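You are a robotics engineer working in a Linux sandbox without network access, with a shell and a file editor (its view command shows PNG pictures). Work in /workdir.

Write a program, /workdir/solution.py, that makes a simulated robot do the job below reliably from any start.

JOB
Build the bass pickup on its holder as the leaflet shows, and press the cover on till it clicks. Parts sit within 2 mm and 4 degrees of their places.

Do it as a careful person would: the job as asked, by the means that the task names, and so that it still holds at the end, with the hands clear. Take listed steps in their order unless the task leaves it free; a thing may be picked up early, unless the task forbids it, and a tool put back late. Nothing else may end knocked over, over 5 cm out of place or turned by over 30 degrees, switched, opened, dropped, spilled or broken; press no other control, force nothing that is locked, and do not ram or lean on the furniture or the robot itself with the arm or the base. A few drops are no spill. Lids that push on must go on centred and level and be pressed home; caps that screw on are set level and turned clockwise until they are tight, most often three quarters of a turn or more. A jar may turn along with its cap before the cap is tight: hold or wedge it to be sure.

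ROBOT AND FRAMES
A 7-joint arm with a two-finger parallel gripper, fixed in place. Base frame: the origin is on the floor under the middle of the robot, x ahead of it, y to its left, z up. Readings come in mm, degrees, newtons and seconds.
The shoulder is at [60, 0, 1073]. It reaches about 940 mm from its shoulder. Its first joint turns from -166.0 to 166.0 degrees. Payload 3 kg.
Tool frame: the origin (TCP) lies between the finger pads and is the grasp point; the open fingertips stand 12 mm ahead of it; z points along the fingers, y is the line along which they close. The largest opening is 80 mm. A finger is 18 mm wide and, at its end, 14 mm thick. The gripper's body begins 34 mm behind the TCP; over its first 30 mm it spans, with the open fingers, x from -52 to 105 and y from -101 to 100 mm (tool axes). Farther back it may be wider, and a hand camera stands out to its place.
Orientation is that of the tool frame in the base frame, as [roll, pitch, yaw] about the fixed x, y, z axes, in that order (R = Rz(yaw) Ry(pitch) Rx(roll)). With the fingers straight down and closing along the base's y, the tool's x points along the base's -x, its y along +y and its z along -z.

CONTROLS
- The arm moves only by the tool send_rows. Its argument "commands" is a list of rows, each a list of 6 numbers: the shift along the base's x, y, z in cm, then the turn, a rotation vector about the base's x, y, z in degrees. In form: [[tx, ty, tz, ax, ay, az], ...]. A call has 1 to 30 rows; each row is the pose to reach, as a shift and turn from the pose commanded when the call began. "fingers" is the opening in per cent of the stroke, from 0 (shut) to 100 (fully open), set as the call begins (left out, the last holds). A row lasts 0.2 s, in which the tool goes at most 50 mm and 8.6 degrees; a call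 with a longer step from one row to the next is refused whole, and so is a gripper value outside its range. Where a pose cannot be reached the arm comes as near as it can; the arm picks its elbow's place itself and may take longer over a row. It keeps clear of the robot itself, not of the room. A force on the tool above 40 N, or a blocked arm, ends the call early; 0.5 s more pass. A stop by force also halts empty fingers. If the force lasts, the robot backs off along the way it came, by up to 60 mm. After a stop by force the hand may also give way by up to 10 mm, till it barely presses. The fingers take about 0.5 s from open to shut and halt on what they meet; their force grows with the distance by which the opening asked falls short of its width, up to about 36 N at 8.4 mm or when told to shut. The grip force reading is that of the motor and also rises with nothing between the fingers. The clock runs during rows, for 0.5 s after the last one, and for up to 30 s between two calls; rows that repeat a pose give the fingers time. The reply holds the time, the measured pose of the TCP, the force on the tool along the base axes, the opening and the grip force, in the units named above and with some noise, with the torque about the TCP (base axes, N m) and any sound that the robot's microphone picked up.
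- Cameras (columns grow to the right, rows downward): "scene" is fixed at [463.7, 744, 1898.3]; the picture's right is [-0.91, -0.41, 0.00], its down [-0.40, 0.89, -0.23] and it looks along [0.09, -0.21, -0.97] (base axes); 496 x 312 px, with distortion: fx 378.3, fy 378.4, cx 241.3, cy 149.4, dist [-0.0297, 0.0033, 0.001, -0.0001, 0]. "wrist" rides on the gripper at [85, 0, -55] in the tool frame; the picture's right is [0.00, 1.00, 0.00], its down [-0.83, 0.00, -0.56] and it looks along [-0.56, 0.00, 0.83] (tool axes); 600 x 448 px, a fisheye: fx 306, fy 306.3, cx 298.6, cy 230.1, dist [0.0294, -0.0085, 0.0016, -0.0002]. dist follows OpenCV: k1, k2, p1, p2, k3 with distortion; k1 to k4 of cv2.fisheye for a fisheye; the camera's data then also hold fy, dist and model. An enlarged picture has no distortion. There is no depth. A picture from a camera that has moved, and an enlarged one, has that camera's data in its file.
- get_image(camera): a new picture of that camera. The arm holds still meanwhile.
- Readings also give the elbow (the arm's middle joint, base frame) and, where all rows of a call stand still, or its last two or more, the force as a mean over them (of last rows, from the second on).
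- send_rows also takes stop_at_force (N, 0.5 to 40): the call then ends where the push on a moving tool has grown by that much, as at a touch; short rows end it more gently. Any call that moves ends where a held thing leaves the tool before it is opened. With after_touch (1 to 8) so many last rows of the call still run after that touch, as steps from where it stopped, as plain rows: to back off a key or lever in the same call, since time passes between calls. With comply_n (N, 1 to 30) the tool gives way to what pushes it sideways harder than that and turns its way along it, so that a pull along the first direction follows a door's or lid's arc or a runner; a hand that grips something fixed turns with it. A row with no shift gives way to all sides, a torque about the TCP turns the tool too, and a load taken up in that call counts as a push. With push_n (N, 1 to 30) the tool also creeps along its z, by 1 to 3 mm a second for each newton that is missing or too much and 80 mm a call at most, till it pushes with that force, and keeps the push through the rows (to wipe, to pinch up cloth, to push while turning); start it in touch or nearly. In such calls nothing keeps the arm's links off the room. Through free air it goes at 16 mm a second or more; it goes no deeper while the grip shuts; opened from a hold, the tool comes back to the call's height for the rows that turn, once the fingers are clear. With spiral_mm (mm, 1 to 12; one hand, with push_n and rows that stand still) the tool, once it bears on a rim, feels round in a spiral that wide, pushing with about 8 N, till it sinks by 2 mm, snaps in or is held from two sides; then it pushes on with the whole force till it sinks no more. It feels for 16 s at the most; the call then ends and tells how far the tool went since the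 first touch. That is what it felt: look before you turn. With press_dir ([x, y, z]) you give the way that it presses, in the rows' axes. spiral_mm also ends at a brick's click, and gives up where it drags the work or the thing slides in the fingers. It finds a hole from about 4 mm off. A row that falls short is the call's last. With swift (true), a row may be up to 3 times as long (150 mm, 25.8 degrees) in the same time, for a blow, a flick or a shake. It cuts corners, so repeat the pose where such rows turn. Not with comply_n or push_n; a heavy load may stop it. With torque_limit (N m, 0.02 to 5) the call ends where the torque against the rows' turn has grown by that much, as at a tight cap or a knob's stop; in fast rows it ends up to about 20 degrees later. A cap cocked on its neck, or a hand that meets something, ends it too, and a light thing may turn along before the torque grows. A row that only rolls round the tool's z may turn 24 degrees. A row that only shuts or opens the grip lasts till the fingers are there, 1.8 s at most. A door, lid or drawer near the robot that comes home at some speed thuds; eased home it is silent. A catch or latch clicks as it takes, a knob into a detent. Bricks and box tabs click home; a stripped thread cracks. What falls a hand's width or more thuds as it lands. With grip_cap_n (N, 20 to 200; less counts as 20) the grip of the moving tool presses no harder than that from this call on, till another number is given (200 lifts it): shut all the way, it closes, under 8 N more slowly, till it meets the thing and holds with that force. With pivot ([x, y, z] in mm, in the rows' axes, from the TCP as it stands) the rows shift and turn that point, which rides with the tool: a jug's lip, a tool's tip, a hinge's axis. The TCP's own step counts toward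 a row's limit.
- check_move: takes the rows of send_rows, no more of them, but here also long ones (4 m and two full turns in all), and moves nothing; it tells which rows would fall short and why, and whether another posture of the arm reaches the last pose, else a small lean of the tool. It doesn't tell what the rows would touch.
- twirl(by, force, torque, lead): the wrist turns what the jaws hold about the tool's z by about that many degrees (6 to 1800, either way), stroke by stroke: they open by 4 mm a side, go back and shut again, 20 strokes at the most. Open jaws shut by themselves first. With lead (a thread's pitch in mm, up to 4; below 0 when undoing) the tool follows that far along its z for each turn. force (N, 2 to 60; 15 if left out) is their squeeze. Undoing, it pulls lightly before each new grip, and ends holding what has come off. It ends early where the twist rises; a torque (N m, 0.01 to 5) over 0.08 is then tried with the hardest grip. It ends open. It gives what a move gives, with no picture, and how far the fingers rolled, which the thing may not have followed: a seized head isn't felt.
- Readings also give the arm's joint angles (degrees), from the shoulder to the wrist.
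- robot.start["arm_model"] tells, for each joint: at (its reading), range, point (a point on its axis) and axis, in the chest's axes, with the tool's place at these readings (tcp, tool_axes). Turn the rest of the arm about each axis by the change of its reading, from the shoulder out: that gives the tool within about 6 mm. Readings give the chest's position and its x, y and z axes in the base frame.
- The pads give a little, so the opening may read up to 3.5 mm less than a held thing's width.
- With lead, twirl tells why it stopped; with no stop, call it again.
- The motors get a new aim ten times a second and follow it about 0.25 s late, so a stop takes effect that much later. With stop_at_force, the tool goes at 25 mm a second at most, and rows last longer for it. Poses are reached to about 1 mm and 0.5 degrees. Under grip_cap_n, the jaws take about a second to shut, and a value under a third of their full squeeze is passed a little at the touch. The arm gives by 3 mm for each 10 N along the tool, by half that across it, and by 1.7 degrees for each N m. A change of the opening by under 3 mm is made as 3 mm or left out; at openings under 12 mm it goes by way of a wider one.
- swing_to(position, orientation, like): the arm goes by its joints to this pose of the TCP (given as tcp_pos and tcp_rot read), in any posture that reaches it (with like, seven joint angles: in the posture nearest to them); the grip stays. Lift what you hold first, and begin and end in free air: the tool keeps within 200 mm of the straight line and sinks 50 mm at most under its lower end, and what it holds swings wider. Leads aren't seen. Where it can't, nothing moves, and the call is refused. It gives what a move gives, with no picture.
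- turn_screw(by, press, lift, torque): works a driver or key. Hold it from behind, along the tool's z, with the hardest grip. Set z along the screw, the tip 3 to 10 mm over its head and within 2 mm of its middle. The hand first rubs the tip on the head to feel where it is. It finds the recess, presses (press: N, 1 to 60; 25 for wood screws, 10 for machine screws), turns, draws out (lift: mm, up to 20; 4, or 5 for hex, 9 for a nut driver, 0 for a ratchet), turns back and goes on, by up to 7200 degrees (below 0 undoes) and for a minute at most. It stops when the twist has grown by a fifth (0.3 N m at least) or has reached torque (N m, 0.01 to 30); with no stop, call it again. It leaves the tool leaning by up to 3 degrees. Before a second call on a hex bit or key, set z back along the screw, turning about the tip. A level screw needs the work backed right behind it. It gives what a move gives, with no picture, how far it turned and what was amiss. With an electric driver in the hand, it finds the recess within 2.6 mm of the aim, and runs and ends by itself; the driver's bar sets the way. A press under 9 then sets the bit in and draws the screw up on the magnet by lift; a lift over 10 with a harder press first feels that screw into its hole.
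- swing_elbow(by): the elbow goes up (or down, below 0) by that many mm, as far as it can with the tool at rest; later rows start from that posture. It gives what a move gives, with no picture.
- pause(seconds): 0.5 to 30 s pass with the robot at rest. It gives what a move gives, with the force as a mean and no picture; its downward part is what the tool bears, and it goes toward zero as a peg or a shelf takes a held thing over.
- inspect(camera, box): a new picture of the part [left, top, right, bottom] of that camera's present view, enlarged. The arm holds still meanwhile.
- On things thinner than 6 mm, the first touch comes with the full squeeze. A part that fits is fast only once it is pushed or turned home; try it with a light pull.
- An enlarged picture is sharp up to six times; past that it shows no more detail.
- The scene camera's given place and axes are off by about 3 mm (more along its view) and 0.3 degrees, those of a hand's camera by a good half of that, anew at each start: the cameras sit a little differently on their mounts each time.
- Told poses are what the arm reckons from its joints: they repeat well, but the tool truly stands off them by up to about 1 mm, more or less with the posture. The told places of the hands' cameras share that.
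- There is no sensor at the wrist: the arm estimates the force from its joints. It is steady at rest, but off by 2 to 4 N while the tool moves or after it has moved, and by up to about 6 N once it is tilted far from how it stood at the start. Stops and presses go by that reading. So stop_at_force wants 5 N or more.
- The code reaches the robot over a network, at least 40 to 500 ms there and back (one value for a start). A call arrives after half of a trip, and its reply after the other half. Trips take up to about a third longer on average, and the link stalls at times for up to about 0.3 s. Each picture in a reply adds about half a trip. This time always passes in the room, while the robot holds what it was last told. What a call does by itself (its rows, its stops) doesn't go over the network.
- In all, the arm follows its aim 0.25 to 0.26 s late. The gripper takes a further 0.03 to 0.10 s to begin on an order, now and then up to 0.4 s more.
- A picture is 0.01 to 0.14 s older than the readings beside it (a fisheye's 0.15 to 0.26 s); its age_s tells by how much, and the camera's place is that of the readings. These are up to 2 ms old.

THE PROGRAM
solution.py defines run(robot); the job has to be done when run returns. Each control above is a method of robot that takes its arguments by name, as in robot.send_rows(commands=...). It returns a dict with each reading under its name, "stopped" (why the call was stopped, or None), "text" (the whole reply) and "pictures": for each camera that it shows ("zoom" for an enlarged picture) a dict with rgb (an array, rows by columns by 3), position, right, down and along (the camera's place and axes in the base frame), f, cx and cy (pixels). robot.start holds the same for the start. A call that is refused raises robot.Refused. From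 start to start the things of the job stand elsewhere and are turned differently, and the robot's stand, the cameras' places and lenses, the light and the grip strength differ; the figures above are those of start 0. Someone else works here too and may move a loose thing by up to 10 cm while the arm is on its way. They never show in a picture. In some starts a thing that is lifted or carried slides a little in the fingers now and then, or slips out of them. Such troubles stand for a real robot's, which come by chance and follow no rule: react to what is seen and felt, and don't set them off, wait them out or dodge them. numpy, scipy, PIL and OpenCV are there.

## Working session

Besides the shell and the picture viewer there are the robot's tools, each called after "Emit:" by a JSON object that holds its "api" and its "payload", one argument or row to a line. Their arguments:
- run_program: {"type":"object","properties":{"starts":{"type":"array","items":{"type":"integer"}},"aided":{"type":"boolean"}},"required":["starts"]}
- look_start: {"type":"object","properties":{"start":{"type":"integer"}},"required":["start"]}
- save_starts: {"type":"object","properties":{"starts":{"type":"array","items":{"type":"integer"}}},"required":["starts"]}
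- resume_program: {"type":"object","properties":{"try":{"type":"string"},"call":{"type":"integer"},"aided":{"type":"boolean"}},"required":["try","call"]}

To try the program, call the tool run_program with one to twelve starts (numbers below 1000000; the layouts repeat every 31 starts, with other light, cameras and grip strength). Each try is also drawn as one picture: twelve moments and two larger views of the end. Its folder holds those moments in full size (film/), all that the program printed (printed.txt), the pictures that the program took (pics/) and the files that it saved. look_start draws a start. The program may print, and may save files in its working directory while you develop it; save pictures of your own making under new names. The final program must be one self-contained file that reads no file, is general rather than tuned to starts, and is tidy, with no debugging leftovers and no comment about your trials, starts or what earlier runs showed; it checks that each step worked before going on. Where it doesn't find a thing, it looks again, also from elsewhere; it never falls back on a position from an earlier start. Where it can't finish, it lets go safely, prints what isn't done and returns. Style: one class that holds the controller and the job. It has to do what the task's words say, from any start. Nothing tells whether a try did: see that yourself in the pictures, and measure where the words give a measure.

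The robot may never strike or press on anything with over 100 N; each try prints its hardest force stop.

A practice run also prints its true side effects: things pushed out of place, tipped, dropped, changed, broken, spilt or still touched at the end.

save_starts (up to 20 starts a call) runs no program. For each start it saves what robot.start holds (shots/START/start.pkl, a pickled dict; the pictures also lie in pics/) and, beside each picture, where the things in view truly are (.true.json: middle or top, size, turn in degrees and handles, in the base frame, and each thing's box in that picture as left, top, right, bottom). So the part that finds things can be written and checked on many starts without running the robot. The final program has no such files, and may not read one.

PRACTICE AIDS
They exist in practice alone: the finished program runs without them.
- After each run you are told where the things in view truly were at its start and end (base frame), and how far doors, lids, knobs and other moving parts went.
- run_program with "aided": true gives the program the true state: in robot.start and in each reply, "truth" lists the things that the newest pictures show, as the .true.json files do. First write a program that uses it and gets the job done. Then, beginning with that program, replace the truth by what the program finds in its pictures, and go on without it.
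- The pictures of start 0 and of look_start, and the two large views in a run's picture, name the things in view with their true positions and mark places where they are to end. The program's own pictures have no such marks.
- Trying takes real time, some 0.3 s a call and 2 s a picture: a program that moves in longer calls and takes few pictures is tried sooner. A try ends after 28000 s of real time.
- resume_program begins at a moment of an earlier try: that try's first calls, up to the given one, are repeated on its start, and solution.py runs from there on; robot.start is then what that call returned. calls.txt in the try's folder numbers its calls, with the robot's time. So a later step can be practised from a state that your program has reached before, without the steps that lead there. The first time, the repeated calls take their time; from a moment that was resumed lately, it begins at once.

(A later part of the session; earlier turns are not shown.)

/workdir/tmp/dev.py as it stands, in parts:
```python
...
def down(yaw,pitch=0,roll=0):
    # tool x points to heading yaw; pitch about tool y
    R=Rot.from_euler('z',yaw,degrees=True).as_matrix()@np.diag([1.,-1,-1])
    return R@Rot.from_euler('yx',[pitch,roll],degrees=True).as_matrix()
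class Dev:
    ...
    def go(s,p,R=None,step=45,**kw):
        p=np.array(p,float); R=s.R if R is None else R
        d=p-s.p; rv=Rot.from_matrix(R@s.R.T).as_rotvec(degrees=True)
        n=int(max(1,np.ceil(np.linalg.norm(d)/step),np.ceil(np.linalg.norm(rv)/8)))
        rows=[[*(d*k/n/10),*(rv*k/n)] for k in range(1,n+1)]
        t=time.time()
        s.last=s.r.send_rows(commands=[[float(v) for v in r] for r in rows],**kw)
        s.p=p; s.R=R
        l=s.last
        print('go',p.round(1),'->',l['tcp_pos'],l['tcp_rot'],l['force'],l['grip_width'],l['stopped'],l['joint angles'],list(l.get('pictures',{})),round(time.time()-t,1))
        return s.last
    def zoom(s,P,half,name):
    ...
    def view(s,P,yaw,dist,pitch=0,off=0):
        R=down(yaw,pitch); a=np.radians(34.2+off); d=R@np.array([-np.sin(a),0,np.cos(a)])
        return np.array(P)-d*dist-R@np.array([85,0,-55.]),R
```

View /workdir/tmp/a.png

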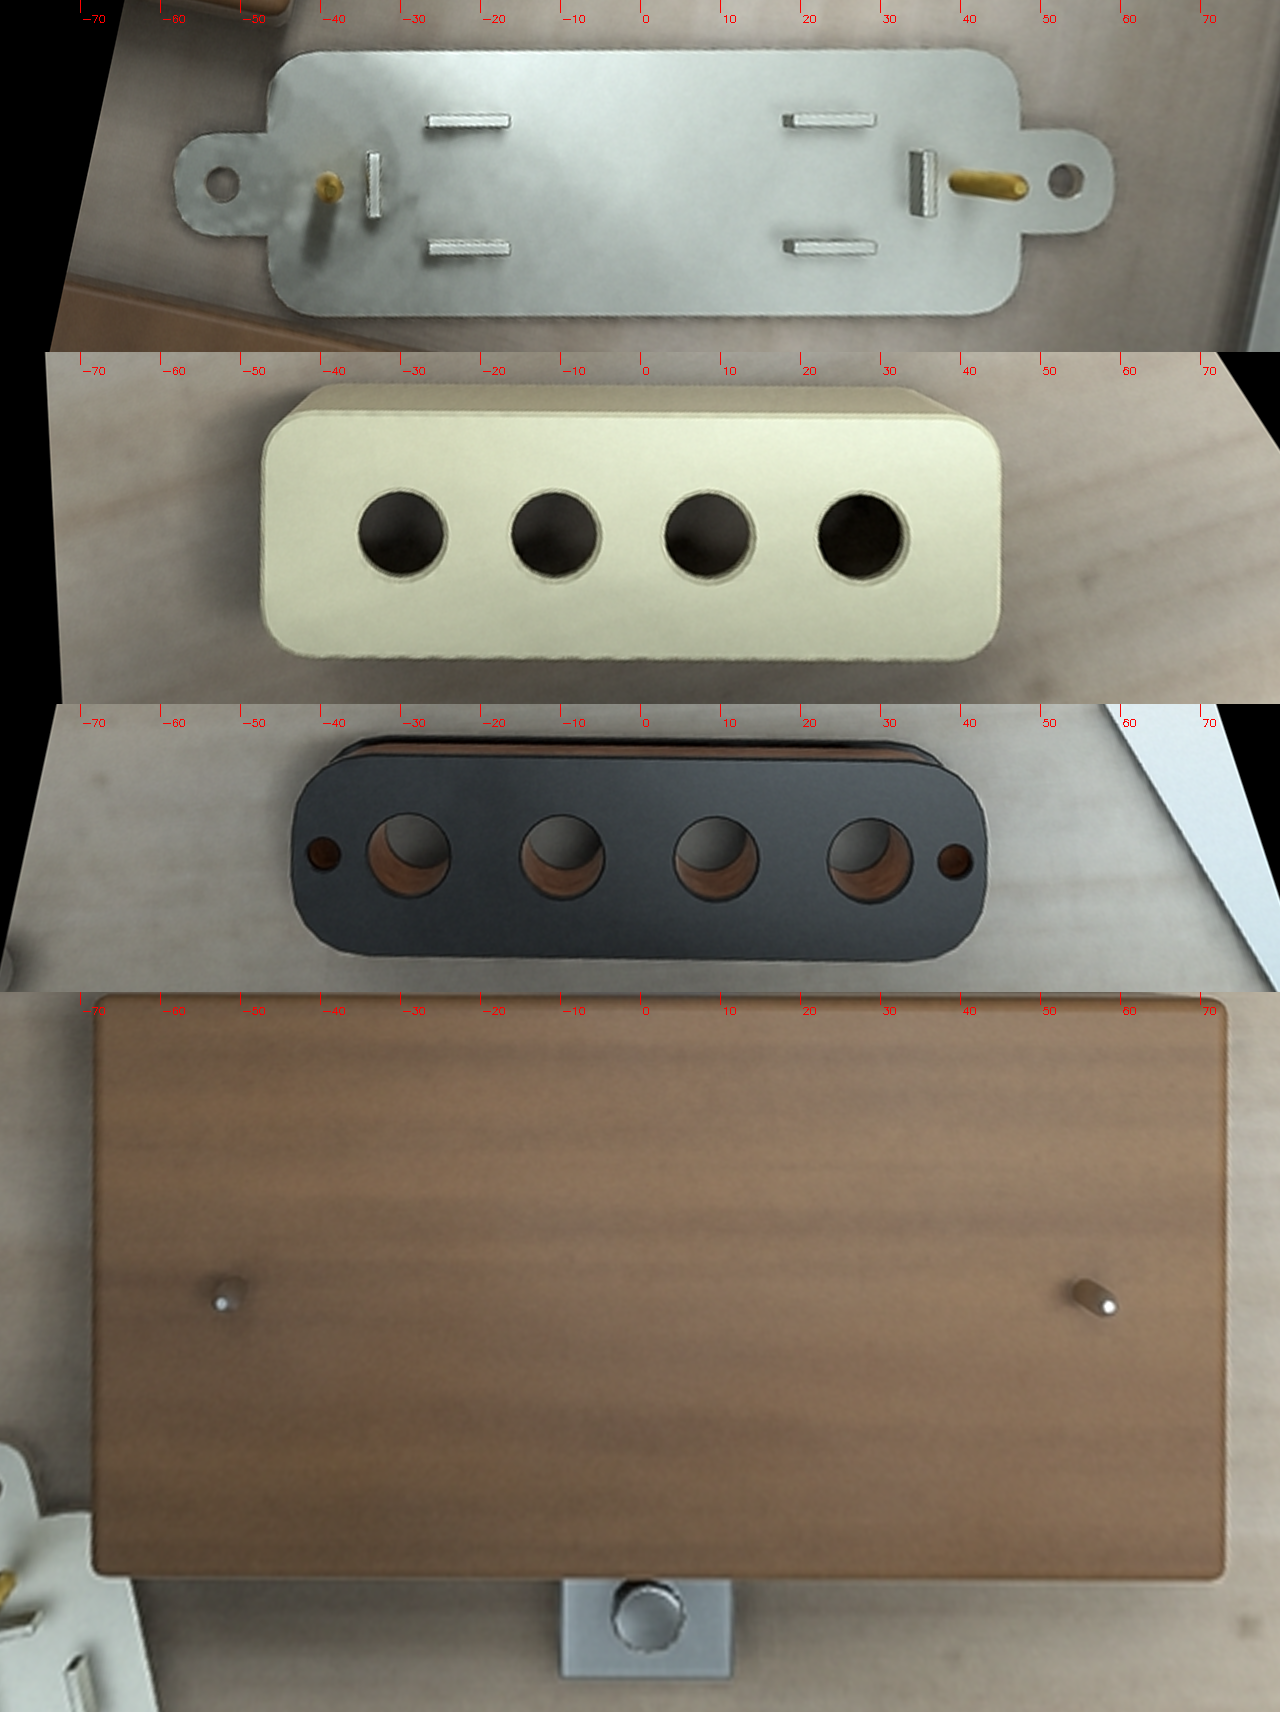

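```bash
cd /workdir; sed -i 's/z=r\[.pictures.\]\[.zoom.\]; print(name.*$/z=r["pictures"]["zoom"]/' tmp/dev.py; sed -i "s/        print('go'/        if getattr(s,'loud',0): print('go'/" tmp/dev.py; cat > solution.py <<'E'
import sys; sys.path.insert(0,'/workdir/tmp')
from dev import *
def run(robot):
    d=Dev(robot)
    d.go([430,330,1150],down(180))
    def tcpzoom(half): d.zoom(np.array(d.last['tcp_pos'])+d.R[:,2]*3,half,'fingers')
    tcpzoom(190)
    for f in (50,15):
        d.go(d.p,fingers=f); d.go(d.p); tcpzoom(100 if f==50 else 60)
    d.go(d.p,fingers=100)
    H=[('plate',[571,236,905],135,[[532,228,905],[610,244,905]]),('holder',[497,314,920],200,[[497,262,923],[497,366,923]]),('cover',[402,343,915],125,[]),('coil',[476,572,910],115,[]),('pole',[490,484,910],50,[]),('mag',[415,173,919],100,[])]
    for name,P,half,sub in H:
        for yaw,pitch,off in [(180,-20,-10),(180,15,0),(115,0,0),(255,0,0),(255,-25,-5)]:
            p,R=d.view(P,yaw,150 if pitch<10 else 165,pitch,off)
            if p[2]<965: p[2]=965
            d.go((d.p+p)/2+[0,0,30]); d.go(p,R); d.go(p,R)
            d.zoom(P,half,name)
            for s in sub: d.zoom(s,50,name+'_sub')
        d.go(d.p+[0,0,60]); d.go(d.p,down(180))
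E
```

```text
(no output)
```

Emit:
{"api": "run_program", "payload": {
  "starts": [10]
}}

```text
start 10: the program crashed; ended at 2 s after 2 calls; force stops 0; side effects: none; picture: runs/007_start10/film.png
truly, at the start (base frame, mm): pickup baseplate middle [571.0, 236.0, 908.0], turned -168.0 degrees; bar magnet middle [415.0, 173.0, 919.0], turned 52.0 degrees; wound coil middle [476.0, 572.0, 907.0], turned 87.0 degrees; pole piece middle [579.0, 370.0, 909.0], turned -158.0 degrees; pole piece middle [605.0, 335.0, 909.0], turned -73.0 degrees; pole piece middle [490.0, 484.0, 909.0], turned -7.0 degrees; pole piece middle [568.0, 340.0, 909.0], turned -104.0 degrees; pickup cover middle [402.0, 343.0, 912.0], turned 72.0 degrees; fret spacing card middle [499.0, 698.0, 902.0], turned -152.0 degrees; blue bar clamp pad middle [341.0, 404.0, 747.0], slid to -0.0 (shut 0.0, open 25.0)
truly, at the end (base frame, mm): pickup baseplate middle [571.0, 236.0, 908.0], turned -168.0 degrees; bar magnet middle [415.0, 173.0, 919.0], turned 52.0 degrees; wound coil middle [476.0, 572.0, 907.0], turned 87.0 degrees; pole piece middle [579.0, 370.0, 909.0], turned -158.0 degrees; pole piece middle [605.0, 335.0, 909.0], turned -73.0 degrees; pole piece middle [490.0, 484.0, 909.0], turned -7.0 degrees; pole piece middle [568.0, 340.0, 909.0], turned -104.0 degrees; pickup cover middle [402.0, 343.0, 912.0], turned 72.0 degrees; pickup parts board middle [488.0, 165.0, 908.0], turned -90.0 degrees; leaflet middle [742.0, 305.0, 1033.0], turned -90.0 degrees; blue bar clamp handle middle [341.0, 308.0, 747.0], turned to -0.0 degrees (shut 0.0, open 360.0); blue bar clamp pad middle [341.0, 404.0, 747.0], slid to -0.0 (shut 0.0, open 25.0); blue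 bar clamp jaw middle [340.0, 365.0, 734.0], slid to 0.0 (shut 0.0, open 420.0); fret spacing card middle [499.0, 698.0, 902.0], turned -152.0 degrees
truly, parts that move: blue bar clamp pad slides from 0 (shut) to 25 (open) mm: -0 at the start, -0 to -0 on the way, -0 at the end; blue bar clamp handle turns from 0 (shut) to 360 (open) degrees: -0 at the start, -0 to -0 on the way, -0 at the end; blue bar clamp jaw slides from 0 (shut) to 420 (open) mm: 0 at the start, 0 to 0 on the way, 0 at the end
Traceback (most recent call last):
  File "solution.py", line 7, in run
    tcpzoom(190)
    ~~~~~~~^^^^^
  File "solution.py", line 6, in tcpzoom
    def tcpzoom(half): d.zoom(np.array(d.last['tcp_pos'])+d.R[:,2]*3,half,'fingers')
                       ~~~~~~^^^^^^^^^^^^^^^^^^^^^^^^^^^^^^^^^^^^^^^^^^^^^^^^^^^^^^^
  File "/workdir/tmp/dev.py", line 30, in zoom
    r=s.r.inspect(camera='wrist',box=[int(round(b)) for b in box])
Refused: 487 is not a number from 0 to 448
```

```bash
cd /workdir; sed -i 's/        t=time.time()\n        r=s.r.inspect//; s/box=\[int(round(b)) for b in box\]/box=[int(round(b)) for b in np.clip(box,0,[600,448,600,448])]/' tmp/dev.py
```

```text
(no output)
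```

Emit:
{"api": "run_program", "payload": {
  "starts": [10]
}}

```text
start 10: the program ran to its end; ended at 178 s after 161 calls; force stops 0; side effects: none; picture: runs/008_start10/film.png
truly, at the start (base frame, mm): pickup baseplate middle [571.0, 236.0, 908.0], turned -168.0 degrees; bar magnet middle [415.0, 173.0, 919.0], turned 52.0 degrees; wound coil middle [476.0, 572.0, 907.0], turned 87.0 degrees; pole piece middle [579.0, 370.0, 909.0], turned -158.0 degrees; pole piece middle [605.0, 335.0, 909.0], turned -73.0 degrees; pole piece middle [490.0, 484.0, 909.0], turned -7.0 degrees; pole piece middle [568.0, 340.0, 909.0], turned -104.0 degrees; pickup cover middle [402.0, 343.0, 912.0], turned 72.0 degrees; fret spacing card middle [499.0, 698.0, 902.0], turned -152.0 degrees; blue bar clamp pad middle [341.0, 404.0, 747.0], slid to -0.0 (shut 0.0, open 25.0)
truly, at the end (base frame, mm): pickup baseplate middle [571.0, 236.0, 908.0], turned -168.0 degrees; bar magnet middle [415.0, 173.0, 919.0], turned 52.0 degrees; wound coil middle [476.0, 572.0, 907.0], turned 87.0 degrees; pole piece middle [579.0, 370.0, 909.0], turned -158.0 degrees; pole piece middle [605.0, 335.0, 909.0], turned -73.0 degrees; pole piece middle [490.0, 484.0, 909.0], turned -7.0 degrees; pole piece middle [568.0, 340.0, 909.0], turned -104.0 degrees; pickup cover middle [402.0, 343.0, 912.0], turned 72.0 degrees; pickup parts board middle [488.0, 165.0, 908.0], turned -90.0 degrees; blue bar clamp handle middle [341.0, 308.0, 747.0], turned to -0.0 degrees (shut 0.0, open 360.0); leaflet middle [742.0, 305.0, 1033.0], turned -90.0 degrees; blue bar clamp jaw middle [340.0, 365.0, 734.0], slid to 0.0 (shut 0.0, open 420.0); blue bar clamp pad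 middle [341.0, 404.0, 747.0], slid to -0.0 (shut 0.0, open 25.0)
truly, parts that move: blue bar clamp pad slides from 0 (shut) to 25 (open) mm: -0 at the start, -0 to -0 on the way, -0 at the end; blue bar clamp handle turns from 0 (shut) to 360 (open) degrees: -0 at the start, -0 to -0 on the way, -0 at the end; blue bar clamp jaw slides from 0 (shut) to 420 (open) mm: 0 at the start, 0 to 0 on the way, 0 at the end; grey bar clamp handle turns from 0 (shut) to 360 (open) degrees: 0 at the start, 0 to 0 on the way, 0 at the end; outer handscrew handle turns from 0 (shut) to 360 (open) degrees: -0 at the start, -0 to -0 on the way, -0 at the end; grey bar clamp pad slides from 0 (shut) to 25 (open) mm: 0 at the start, 0 to 0 on the way, 0 at the end; handscrew jaw turns from -12 (shut) to 38 (open) degrees: -0 at the start, -0 to -0 on the way, -0 at the end; inner handscrew handle turns from 0 (shut) to 360 (open) degrees: -0 at the start, -0 to -0 on the way, -0 at the end
```

```bash
cd /workdir; python3 - <<'E'
import pickle,cv2,numpy as np
L=pickle.load(open('runs/008_start10/log.pkl','rb'))
print([(i,l[0],l[1]['rgb'].shape[:2],l[1]['f']) for i,l in enumerate(L)])
ims=[cv2.resize(L[i][1]['rgb'][:,:,::-1],(450,450),interpolation=cv2.INTER_AREA) for i in [0,1,2,7,8,10,22,23,25,34,39,44]]
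cv2.imwrite('tmp/a.png',np.vstack([np.hstack(ims[i:i+3]) for i in range(0,12,3)]))
E
```

```text
[(0, 'fingers', (600, 600), 343.2), (1, 'fingers', (600, 600), 775.8), (2, 'fingers', (600, 600), 1383.1), (3, 'plate', (600, 600), 584.4), (4, 'plate_sub', (600, 600), 1660.1), (5, 'plate_sub', (600, 600), 1807.5), (6, 'plate', (600, 600), 615.8), (7, 'plate_sub', (600, 600), 1744.1), (8, 'plate_sub', (600, 600), 1757.8), (9, 'plate', (600, 600), 615.5), (10, 'plate_sub', (600, 600), 1691.4), (11, 'plate_sub', (600, 600), 1697.8), (12, 'plate', (600, 600), 616.1), (13, 'plate_sub', (600, 600), 1687.1), (14, 'plate_sub', (600, 600), 1706.4), (15, 'plate', (600, 600), 602.2), (16, 'plate_sub', (600, 600), 1658.0), (17, 'plate_sub', (600, 600), 1728.4), (18, 'holder', (600, 600), 330.1), (19, 'holder_sub', (600, 600), 1565.2), (20, 'holder_sub', (600, 600), 1568.9), (21, 'holder', (600, 600), 361.3), (22, 'holder_sub', (600, 600), 1653.9), (23, 'holder_sub', (600, 600), 1645.8), (24, 'holder', (600, 600), 361.3), (25, 'holder_sub', (600, 600), 1728.4), (26, 'holder_sub', (600, 600), 1664.1), (27, 'holder', (600, 600), 361.3), (28, 'holder_sub', (600, 600), 1687.1), (29, 'holder_sub', (600, 600), 1737.3), (30, 'holder', (600, 600), 347.2), (31, 'holder_sub', (600, 600), 1676.6), (32, 'holder_sub', (600, 600), 1790.6), (33, 'cover', (600, 600), 644.8), (34, 'cover', (600, 600), 674.5), (35, 'cover', (600, 600), 675.2), (36, 'cover', (600, 600), 674.9), (37, 'cover', (600, 600), 661.2), (38, 'coil', (600, 600), 712.4), (39, 'coil', (600, 600), 743.2), (40, 'coil', (600, 600), 744.0), (41, 'coil', (600, 600), 743.6), (42, 'coil', (600, 600), 729.5), (43, 'pole', (600, 600), 1774.1), (44, 'pole', (600, 600), 1812.4), (45, 'pole', (600, 600), 1812.4), (46, 'pole', (600, 600), 1812.4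), (47, 'pole', (600, 600), 1797.8), (48, 'mag', (600, 600), 838.8), (49, 'mag', (600, 600), 870.4), (50, 'mag', (600, 600), 870.4), (51, 'mag', (600, 600), 870.9), (52, 'mag', (600, 600), 857.6)]
```

View /workdir/tmp/a.png

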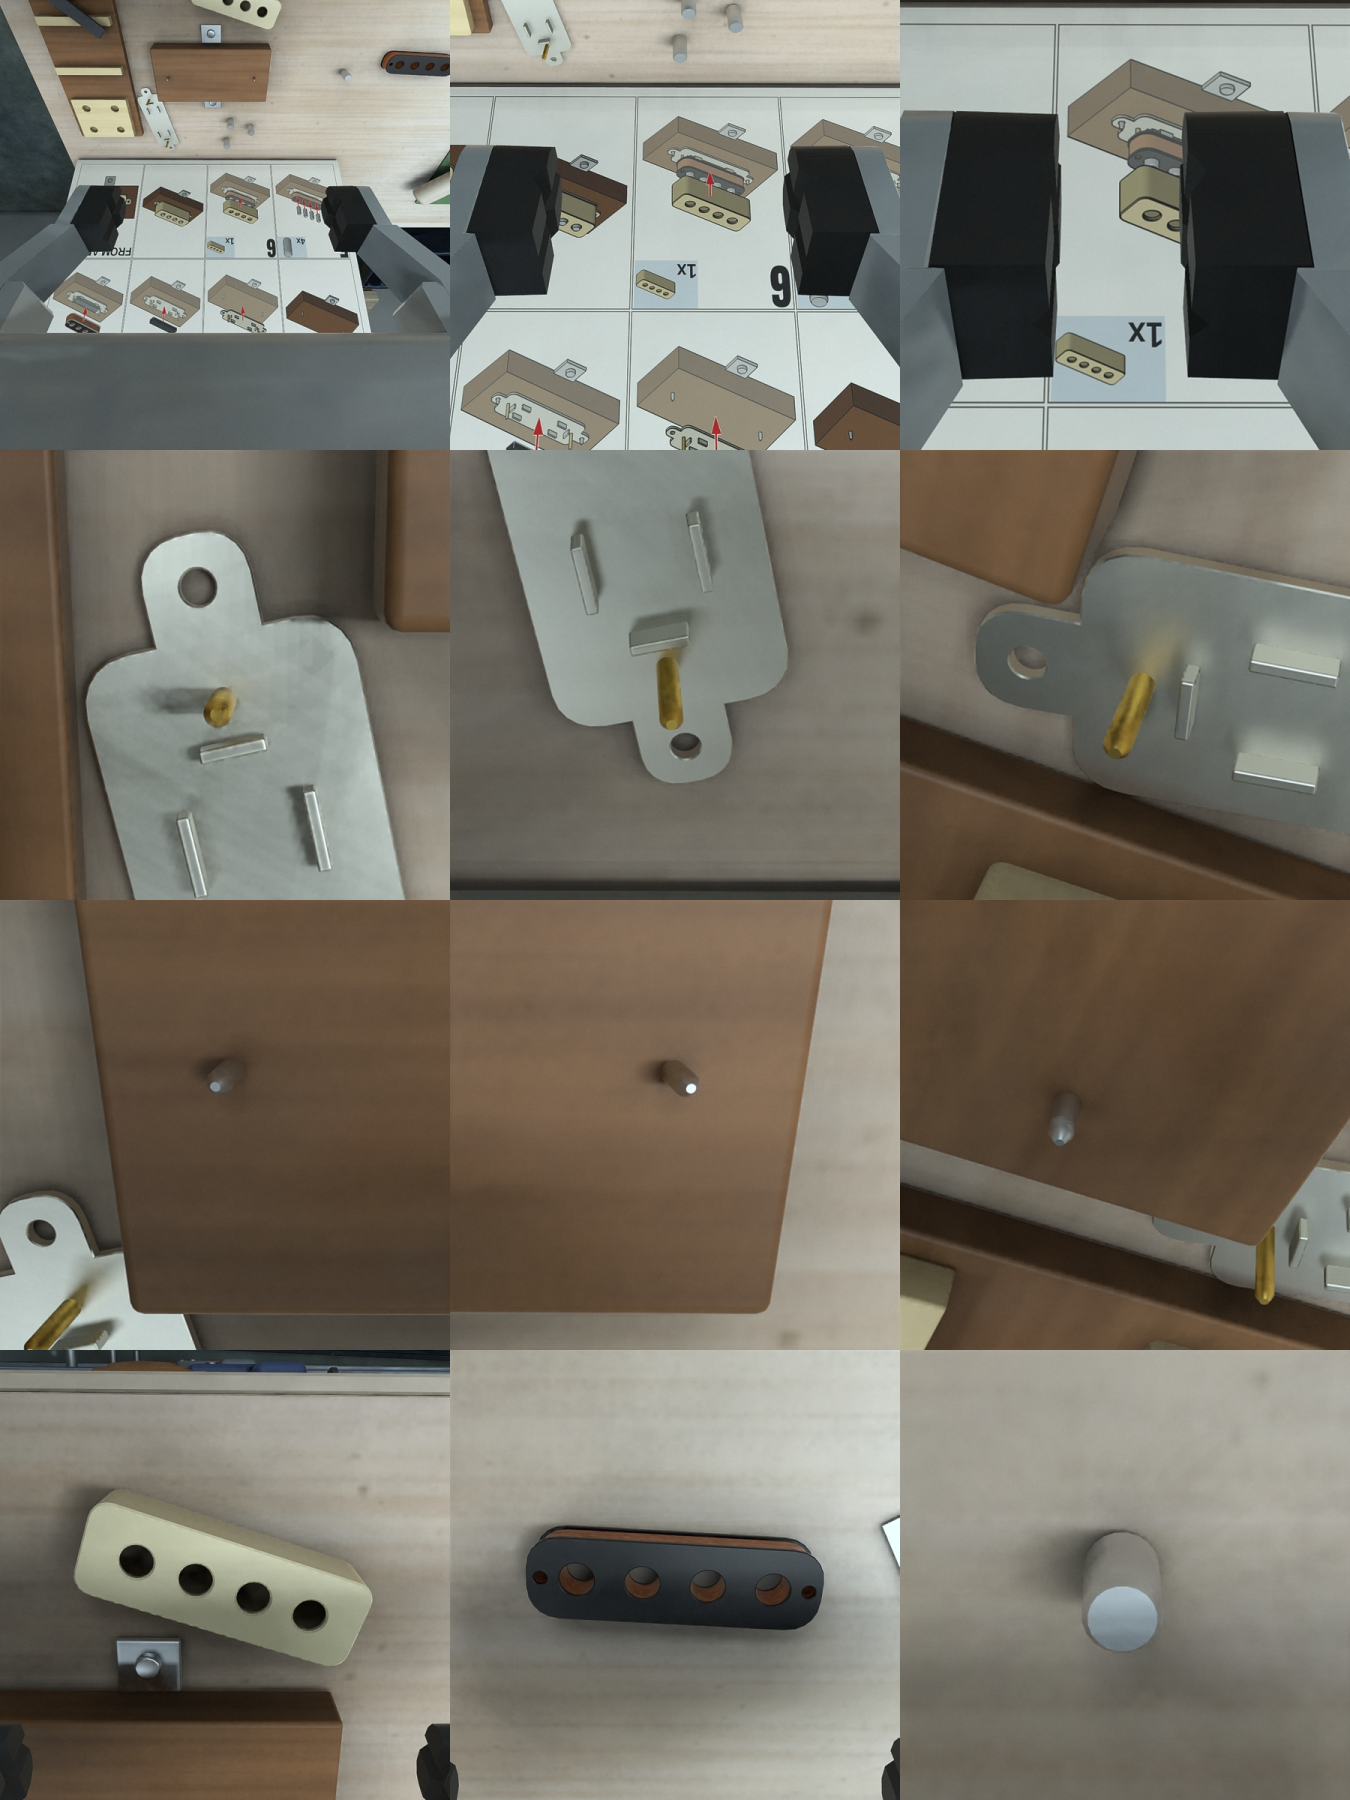

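```bash
cd /workdir; cat > tmp/vis.py <<'E'
from types import SimpleNamespace as Record
import cv2, numpy as np
from scipy.spatial.transform import Rotation
UP=np.array([0.,0,1])
def unit(v): return v/np.maximum(np.linalg.norm(v,axis=-1,keepdims=True),1e-12)
def pose(p=(0,0,0),turn=(0,0,0)):
    T=np.eye(4); T[:3,:3]=Rotation.from_rotvec(turn,degrees=True).as_matrix(); T[:3,3]=p; return T
def apply(T,P): return P@T[:3,:3].T+T[:3,3]
inv=np.linalg.inv
def nudged(T,d):
    """shift by d[:3], turn by d[3:] (deg) about own origin, base axes"""
    N=pose((0,0,0),d[3:])@T; N[:3,3]=T[:3,3]+d[:3]; return N
def line(a,b,n1,n2,step=2.):
    a,b=np.array(a,float),np.array(b,float); n=max(2,int(np.linalg.norm(b-a)/step+.37))
    s=(np.arange(n)[:,None]+.5)/n
    return np.hstack([a+s*(b-a),np.tile(np.r_[unit(b-a),n1,n2],(n,1))])
def arc(x,y,z,r,a0=0,a1=360,up=1,out=1,step=1.5):
    n=max(2,int(np.radians(abs(a1-a0))*r/step+.37)); a=np.radians(a0+(a1-a0)*(np.arange(n)+.5)/n)
    d=np.c_[np.cos(a),np.sin(a),0*a]
    return np.c_[[x,y,z]+r*d,np.cross(UP,d),np.tile(UP*up,(n,1)),d*out]
def rim(hx,hy,z,r=0.,up=1,x=0,y=0,step=2.):
    E=[]; g=max(r,.4)
    for s in (1,-1):
        E+=[line((x-hx+g,y+s*hy,z),(x+hx-g,y+s*hy,z),UP*up,(0,s,0),step)] if hx-g>1 else []
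        E+=[line((x+s*hx,y-hy+g,z),(x+s*hx,y+hy-g,z),UP*up,(s,0,0),step)] if hy-g>1 else []
    if r>2:
        for k,(sx,sy) in enumerate([(1,1),(-1,1),(-1,-1),(1,-1)]): E.append(arc(x+sx*(hx-r),y+sy*(hy-r),z,r,90*k,90*k+90,up,step=step))
    return np.vstack(E)
def model(edges,boxes,rods=()):
    b=np.array(boxes,float).reshape(-1,3,2)
    return Record(edges=np.vstack(edges),mid=b.mean(2),half=(b[...,1]-b[...,0])/2,rods=rods)
def project(v,P):
    Q=(P-v.T[:3,3])@v.T[:3,:3]
    return Q[...,:2]/np.maximum(Q[...,2:],1)*v.f+v.c,Q[...,2]
def mkview(z,mount=np.eye(4)):
    T=np.eye(4); T[:3,:3]=Rotation.from_matrix(np.array([z['right'],z['down'],z['along']]).T).as_matrix(); T[:3,3]=z['position']
    img=z['rgb'].astype('f4')@np.array([[.33,1.1,.55],[.34,-1.1,.55],[.33,0,-1.1]],'f4')
    return Record(T=T@mount,T0=T,f=z['f'],c=np.array([z['cx'],z['cy']]),img=cv2.GaussianBlur(img,(0,0),.7),rgb=z['rgb'])
def hidden(P,eye,m,shrink):
    d=eye-P; d=np.where(abs(d)<1e-9,1e-9,d)[:,None]; o=m.mid-P[:,None]; h=np.maximum(m.half-shrink,0)/abs(d)
    near=(o/d-h).max(2); far=(o/d+h).min(2)
    return ((near<far)&(far>0)&(near<1)).any(1)
def all_edges(m,T,v):
    eye=apply(inv(T),v.T[:3,3]); E=[m.edges]
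    for x,y,z0,z1,r in m.rods:
        to=unit((eye-[x,y,0])*[1,1,0]); side=np.cross(UP,to)*r
        E+=[line(np.add((x,y,z0),s*side),np.add((x,y,z1),s*side),to,to,1.2) for s in (1,-1)]
    return np.vstack(E),eye
def outline(m,T,v,cover=(),mask=False):
    E,eye=all_edges(m,T,v); d=unit(eye-E[:,:3])
    ok=(np.maximum((E[:,6:9]*d).sum(1),(E[:,9:12]*d).sum(1))>.08)&(abs((E[:,3:6]*d).sum(1))<.97)&~hidden(E[:,:3]+d*.3,eye,m,.35)
    P=apply(T,E[:,:3]); uv,depth=project(v,P)
    ok&=(depth>20)&(uv>4).all(1)&(uv<np.array(v.img.shape[1::-1])-5).all(1)
    for c,Tc in cover:
        Ti=inv(Tc); ok[ok]=~hidden(apply(Ti,P[ok]),apply(Ti,v.T[:3,3]),c,-.5)
    if mask: return ok
    return P[ok],E[ok,3:6]@T[:3,:3].T
def find_edges(v,P,D,reach_mm):
    uv,depth=project(v,P); t=unit(project(v,P+D*.1)[0]-uv); n=t[:,::-1]*[1,-1]
    # mm per pixel across the edge
    N=unit(np.cross(D,P-v.T[:3,3])); gain=((project(v,P+N*.1)[0]-uv)*n).sum(1)*10
    n=n*np.sign(gain)[:,None]; gain=abs(gain)
    reach=max(reach_mm*np.median(gain),2.); step=max(.5,reach/12); s=np.arange(-np.ceil(reach/step)-2,np.ceil(reach/step)+3)*step
    taps=np.array([-2,-1,0,1,2])*np.clip(np.median(gain)*.3,.7,2)
    g=(uv[:,None,None]+n[:,None,None]*s[:,None,None]+t[:,None,None]*taps[:,None]).astype('f4').reshape(len(P),-1,2)
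    prof=cv2.remap(v.img,g,None,cv2.INTER_LINEAR,borderMode=cv2.BORDER_REPLICATE).reshape(len(P),len(s),5,3).mean(2)
    G=np.linalg.norm(prof[:,2:]-prof[:,:-2],axis=2)/(2*step)
    a,b,c=G[:,:-2],G[:,1:-1],G[:,2:]
    off=s[2:-2]+step*np.clip(.5*(a-c)/np.minimum(a-2*b+c,-1e-6),-.5,.5)
    strength=np.where((b>=a)&(b>c),b*b/(b*b+9),0)
    return N,off/gain[:,None],strength,gain
def fit(m,T,views,reaches=(3,2,1.2,.8,.5),sigma=(20,20,20,20,20,20),cover=(),T0=None):
    T0=T if T0 is None else T0; W=np.diag(1/np.square(sigma))
    for reach in reaches:
        rows=[]
        for v in views:
            P,D=outline(m,T,v,cover)
            if len(P)>3:
                N,off,st,gain=find_edges(v,P,D,reach)
                rows.append((np.c_[N,np.radians(np.cross(P-T[:3,3],N))],off,st,gain))
        if not rows: return T,0.
        d=np.zeros(6); e=np.r_[T[:3,3]-T0[:3,3],Rotation.from_matrix(T[:3,:3]@T0[:3,:3].T).as_rotvec(degrees=True)]
        for soft in (.6,.45,.3,.25):
            A=W.copy(); b=-W@e; good=[]
            for J,off,st,gain in rows:
                sc=np.maximum(reach*soft,.6/gain)[:,None]; r=off-(J@d)[:,None]
                w=st/(1+(r/sc)**2)**2; k=w.argmax(1); i=np.arange(len(k)); good.append(w[i,k])
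                w=w[i,k]/sc[:,0]**2*.1
                A+=J.T@(J*w[:,None]); b+=J.T@(w*off[i,k])
            d=np.linalg.solve(A,b)
        T=nudged(T,d)
    return T,float(np.concatenate(good).mean())
def draw(v,items,cover=(),sc=1,crop=None):
    im=cv2.resize(v.rgb[:,:,::-1],None,fx=sc,fy=sc,interpolation=cv2.INTER_CUBIC); U=[]
    for m,T in items:
        P,D=outline(m,T,v,cover); uv=(project(v,P)[0]+.5)*sc-.5; U.append(uv)
        for u in uv: cv2.circle(im,(int(u[0]*16),int(u[1]*16)),14,(255,0,255),-1,cv2.LINE_AA,4)
    return im
E
cat > tmp/ba.py <<'E'
import sys,pickle; sys.path.insert(0,'/workdir/tmp')
from vis import *
def plate(p):
    t=p['t']; E=[]
    for z,up in ((t,1),(0,-1)):
        b=rim(p['hx'],p['hy'],z,p['r'],up); e=rim(p['ex'],p['ey'],z,p['er'],up)
        E+=[b[abs(b[:,1])>7.3],e[abs(e[:,0])>47.4]]
    B=[(-44.5,44.5,-16.5,16.5,0,t),(-56,56,-5,5,0,t)]
    for s in (1,-1):
        E+=[arc(s*p['holex'],0,t,p['holer'],out=-1,step=.8),rim(p['tt'],p['etw'],p['tz'],x=s*p['etx'],step=1.2),arc(s*p['postx'],0,p['postz'],p['tipr'],step=.8)]
        B+=[(s*39-1.2,s*39+1.2,-1.2,1.2,t,15.5),(s*33.5-.8,s*33.5+.8,-4,4,t,5.5)]
        for k in (1,-1):
            E+=[rim(p['tl'],p['tt'],p['tz'],x=s*p['tx'],y=k*p['ty'],step=1.2)]; B+=[(s*21.5-5,s*21.5+5,k*7.7-.8,k*7.7+.8,t,5.5)]
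    return model(E,B,[(s*p['postx'],0,2,13,p['postr']) for s in (1,-1)])
def coil(p):
    E=[rim(p['hx'],p['hy'],p['h'],p['r']),rim(p['hx'],p['hy'],0,p['r'],-1),rim(p['hx'],p['hy'],p['h']-p['fl'],p['r'],-1)]
    E+=[arc(k*p['pitch'],0,p['h'],p['holer'],out=-1) for k in (-1.5,-.5,.5,1.5)]+[arc(s*p['sx'],0,p['h'],p['sr'],out=-1,step=1) for s in (1,-1)]
    return model(E,[(-34,34,-12.5,12.5,0,14),(-43,43,-4,4,0,14),(-40,40,-9.5,9.5,0,14)])
def cover(p):
    E=[rim(p['hx']-p['ch'],p['hy']-p['ch'],p['h'],p['r']-p['ch']),rim(p['hx'],p['hy'],0,p['r'],-1),rim(p['hx'],p['hy'],p['h']-p['ch'],p['r'],1)]
    E+=[arc(k*p['pitch'],0,p['h'],p['holer'],out=-1) for k in (-1.5,-.5,.5,1.5)]
    return model(E,[(-41,41,-15.5,15.5,0,22.5),(-46,46,-10.5,10.5,0,22.5)])
def mag(p): return model([rim(p['hx'],p['hy'],p['h'],step=1.5),rim(p['hx'],p['hy'],0,up=-1,step=1.5)],[(-32,32,-6,6,0,6)])
def pole(p): return model([arc(0,0,p['h'],p['tr'],step=.8),arc(0,0,p['bz'],p['r'],up=-1,step=.8)],[(-3.3,3.3,-3.3,3.3,0,19)],[(0,0,1,18,p['r'])])
def holder(p):
    E=[rim(p['hx'],p['hy'],p['h'],1.5,step=3),rim(p['bx'],p['by'],0,1.5,-1,step=3)]
    B=[(-70,70,-36,36,0,19)]
    for s in (1,-1):
        E+=[arc(s*p['pinx'],0,p['pinz'],p['tipr'],step=.4)]
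        t=rim(p['tw'],p['tl'],p['tz'],y=s*p['ty']); E+=[t[abs(t[:,1])>37]]
    return model(E,B,[(s*p['pinx'],0,20.5,24,p['pinr']) for s in (1,-1)])
M={'plate':(plate,dict(t=1.5,hx=46.5,hy=16.5,r=6,ex=58,ey=6.5,er=5,holex=52,holer=2.1,tt=.8,etw=4,tz=5.5,etx=33.5,postx=39,postz=16,tipr=.8,tl=5,tx=21.5,ty=7.7,postr=1.5),pose([571,236,900],[0,0,12])),
'coil':(coil,dict(hx=43,hy=12.5,h=14,r=10,fl=1.5,pitch=19,holer=5.25,sx=39,sr=2.1),pose([476,572,900],[0,0,87])),
'cover':(cover,dict(hx=46,hy=15.5,h=23,r=6,ch=.5,pitch=19,holer=5.5),pose([402,343,900],[0,0,72])),
'mag':(mag,dict(hx=32,hy=6,h=6),None),
'pole':(pole,dict(h=19,tr=4.2,bz=.5,r=4.75),pose([490,484,900])),
'holder':(holder,dict(hx=70,hy=36,h=19.5,bx=70,by=36,pinx=52,pinz=26,tipr=.6,pinr=1.5,tw=11,tl=11,tz=3,ty=47),pose([496,314,900],[0,0,90]))}
if __name__=='__main__':
    L=pickle.load(open('runs/008_start10/log.pkl','rb'))+pickle.load(open('runs/005_start10/log.pkl','rb'))*0
    V={k:[mkview(l[1]) for l in L if l[0].split('_')[0]==k] for k in M}
    T={}
    for k,(f,p,T0) in M.items():
        if T0 is None:
            c=[fit(f(p),pose([415,173,919],[0,0,52])@pose([0,0,0],[a,b,0])@pose([0,0,-3]),V[k],(6,4,3,2,1.5,1)) for a in (-10,0,10) for b in (-15,15)]
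            T[k],s=max(c,key=lambda x:x[1])
        else: T[k],s=fit(f(p),T0,V[k],(4,3,2,1.5,1),(5,5,5,.01,.01,5))
        print(k,T[k][:3,3].round(1),s)
    mount=np.zeros(6); jit={k:[np.zeros(3) for v in V[k]] for k in M}
    def setv():
        for k in M:
            for v,j in zip(V[k],jit[k]): v.T=pose(j)@v.T0@pose(mount[:3],mount[3:])
    for it,reach in enumerate([2.5,2,1.5,1.2,1,.8,.7,.6,.5,.5,.4,.4,.4,.4]):
        setv(); names=[('m',i) for i in range(6)]
        for k,(f,p,_) in M.items(): names+=[(k,i) for i in range(6)]+[(k,a) for a in p]+[(k,'j',n,i) for n in range(len(V[k])) for i in range(3)]
        ix={n:i for i,n in enumerate(names)}; A=np.zeros((len(ix),)*2); b=np.zeros(len(ix)); rms={}
        for k,(f,p,_) in M.items():
            m=f(p); ms={a:f({**p,a:p[a]+1e-5}) for a in p}
            for n,v in enumerate(V[k]):
                ok=outline(m,T[k],v,mask=True); P,D=outline(m,T[k],v)
                if len(P)<4: continue
                N,off,st,gain=find_edges(v,P,D,reach); sc=np.maximum(reach*.4,.6/gain)[:,None]
                w=st/(1+(off/sc)**2)**2; kk=w.argmax(1); i=np.arange(len(kk)); r=off[i,kk]; w=w[i,kk]; rms.setdefault(k,[]).append(w.mean())
                w=w/sc[:,0]**2
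                J=np.zeros((len(P),len(ix)))
                J[:,[ix[k,i] for i in range(6)]]=np.c_[N,np.radians(np.cross(P-T[k][:3,3],N))]
                Nc=N@v.T[:3,:3]; J[:,:6]=-np.c_[Nc,np.radians(np.cross(apply(inv(v.T),P),Nc))]
                J[:,[ix[k,'j',n,i] for i in range(3)]]=-N
                E0=all_edges(m,T[k],v)[0]
                for a in p:
                    E1=all_edges(ms[a],T[k],v)[0]
                    if len(E1)==len(E0): J[:,ix[k,a]]=(((E1-E0)[ok,:3]@T[k][:3,:3].T)*N).sum(1)/1e-5
                A+=J.T@(J*w[:,None]); b+=J.T@(w*r)
        for n,i in ix.items():
            if n[0]=='m': A[i,i]+=.1
            elif n[1]=='j': A[i,i]+=1/.03**2; b[i]-=jit[n[0]][n[2]][n[3]]/.03**2
            elif n[1] in (3,4) and n[0]!='mag': A[i,i]+=1e9
            elif n==('pole',5): A[i,i]+=1e6
            elif isinstance(n[1],str): A[i,i]+=1e7 if it<5 else 10
            else: A[i,i]+=.01
        d=np.linalg.solve(A,b); mount+=d[:6]
        for k,(f,p,_) in M.items():
            T[k]=nudged(T[k],d[[ix[k,i] for i in range(6)]])
            for a in p: p[a]+=d[ix[k,a]]
            for n in range(len(V[k])): jit[k][n]=jit[k][n]+d[[ix[k,'j',n,i] for i in range(3)]]
        print(it,mount.round(2),{k:round(np.mean(x),2) for k,x in rms.items()})
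    setv()
    for k,(f,p,_) in M.items(): print(k,T[k][:3,3].round(2),{a:round(float(x),2) for a,x in p.items()},'jit',np.std(jit[k],0).round(2))
    pickle.dump((mount,T,{k:M[k][1] for k in M}),open('tmp/ba.pkl','wb'))
    sel=[('plate',7),('plate',5),('holder',7),('holder',3),('cover',1),('coil',2),('pole',1),('mag',2),('holder',9)]
    ims=[draw(V[k][n],[(M[k][0](M[k][1]),T[k])]) for k,n in sel]
    cv2.imwrite('tmp/a.png',np.vstack([np.hstack(ims[i:i+3]) for i in range(0,9,3)]))
E
time python3 tmp/ba.py
```

```text
plate [570.8 235.1 903. ] 0.48936440682448534
coil [475.3 572.  902.4] 0.4531871321607634
cover [402.1 342.6 902.2] 0.3709914528008434
mag [415.6 172.7 918.8] 0.45132120212517884
pole [489.5 483.2 902.7] 0.44599841259347994
holder [494.1 314.5 903.9] 0.15235645565513342
0 [ 0.14 -0.43  0.12  0.11  0.03 -0.08] {'plate': np.float64(0.73), 'coil': np.float64(0.76), 'cover': np.float64(0.75), 'mag': np.float64(0.75), 'pole': np.float64(0.6), 'holder': np.float64(0.3)}
1 [ 0.22 -0.66  0.17  0.16  0.04 -0.11] {'plate': np.float64(0.77), 'coil': np.float64(0.8), 'cover': np.float64(0.79), 'mag': np.float64(0.78), 'pole': np.float64(0.67), 'holder': np.float64(0.32)}
2 [ 0.2  -0.82  0.23  0.17  0.06 -0.11] {'plate': np.float64(0.78), 'coil': np.float64(0.78), 'cover': np.float64(0.76), 'mag': np.float64(0.75), 'pole': np.float64(0.7), 'holder': np.float64(0.33)}
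3 [ 0.2  -0.9   0.26  0.18  0.07 -0.11] {'plate': np.float64(0.77), 'coil': np.float64(0.76), 'cover': np.float64(0.71), 'mag': np.float64(0.7), 'pole': np.float64(0.7), 'holder': np.float64(0.32)}
4 [ 0.2  -0.93  0.27  0.18  0.07 -0.11] {'plate': np.float64(0.75), 'coil': np.float64(0.72), 'cover': np.float64(0.66), 'mag': np.float64(0.65), 'pole': np.float64(0.68), 'holder': np.float64(0.3)}
5 [ 0.17 -0.99  0.12  0.19  0.08 -0.11] {'plate': np.float64(0.71), 'coil': np.float64(0.66), 'cover': np.float64(0.59), 'mag': np.float64(0.58), 'pole': np.float64(0.64), 'holder': np.float64(0.28)}
6 [ 0.13 -1.05  0.04  0.19  0.1  -0.1 ] {'plate': np.float64(0.74), 'coil': np.float64(0.67), 'cover': np.float64(0.63), 'mag': np.float64(0.8), 'pole': np.float64(0.68), 'holder': np.float64(0.27)}
7 [ 0.14 -1.1  -0.01  0.19  0.09 -0.1 ] {'plate': np.float64(0.73), 'coil': np.float64(0.64), 'cover': np.float64(0.61), 'mag': np.float64(0.82), 'pole': np.float64(0.67), 'holder': np.float64(0.26)}
8 [ 0.15 -1.16 -0.05  0.18  0.09 -0.09] {'plate': np.float64(0.69), 'coil': np.float64(0.61), 'cover': np.float64(0.58), 'mag': np.float64(0.8), 'pole': np.float64(0.65), 'holder': np.float64(0.24)}
9 [ 0.18 -1.22 -0.08  0.17  0.08 -0.08] {'plate': np.float64(0.7), 'coil': np.float64(0.62), 'cover': np.float64(0.59), 'mag': np.float64(0.82), 'pole': np.float64(0.66), 'holder': np.float64(0.24)}
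10 [ 0.2  -1.28 -0.1   0.15  0.07 -0.07] {'plate': np.float64(0.65), 'coil': np.float64(0.58), 'cover': np.float64(0.55), 'mag': np.float64(0.78), 'pole': np.float64(0.62), 'holder': np.float64(0.23)}
11 [ 0.23 -1.34 -0.11  0.14  0.06 -0.06] {'plate': np.float64(0.65), 'coil': np.float64(0.59), 'cover': np.float64(0.57), 'mag': np.float64(0.8), 'pole': np.float64(0.63), 'holder': np.float64(0.23)}
12 [ 0.24 -1.38 -0.12  0.13  0.06 -0.06] {'plate': np.float64(0.65), 'coil': np.float64(0.6), 'cover': np.float64(0.58), 'mag': np.float64(0.8), 'pole': np.float64(0.64), 'holder': np.float64(0.24)}
13 [ 0.26 -1.42 -0.13  0.12  0.05 -0.05] {'plate': np.float64(0.66), 'coil': np.float64(0.61), 'cover': np.float64(0.59), 'mag': np.float64(0.8), 'pole': np.float64(0.64), 'holder': np.float64(0.24)}
plate [570.36 235.5  900.16] {'t': 1.91, 'hx': 46.65, 'hy': 16.56, 'r': 6.47, 'ex': 58.24, 'ey': 6.48, 'er': 5.36, 'holex': 52.33, 'holer': 2.14, 'tt': 0.78, 'etw': 4.0, 'tz': 6.08, 'etx': 33.66, 'postx': 39.29, 'postz': 16.22, 'tipr': 0.68, 'tl': 5.0, 'tx': 21.5, 'ty': 7.75, 'postr': 1.51} jit [0.02 0.04 0.02]
coil [475.17 572.28 900.1 ] {'hx': 43.23, 'hy': 12.51, 'h': 13.88, 'r': 9.42, 'fl': 1.25, 'pitch': 19.13, 'holer': 5.03, 'sx': 39.31, 'sr': 1.92} jit [0.04 0.02 0.01]
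cover [401.53 342.73 899.91] {'hx': 46.17, 'hy': 15.46, 'h': 23.44, 'r': 6.6, 'ch': 0.6, 'pitch': 18.95, 'holer': 5.59} jit [0.04 0.02 0.02]
mag [415.3  172.81 916.62] {'hx': 32.09, 'hy': 6.25, 'h': 5.95} jit [0.03 0.05 0.03]
pole [489.45 483.71 900.2 ] {'h': 19.11, 'tr': 4.06, 'bz': 0.39, 'r': 4.79} jit [0.03 0.01 0.01]
holder [493.53 314.61 901.42] {'hx': 70.52, 'hy': 36.44, 'h': 19.63, 'bx': 70.55, 'by': 36.37, 'pinx': 52.46, 'pinz': 26.12, 'tipr': 0.48, 'pinr': 1.68, 'tw': 11.33, 'tl': 11.31, 'tz': 2.4, 'ty': 47.31} jit [0.   0.02 0.01]
real	0m5.002s
user	0m8.404s
sys	0m0.300s
```

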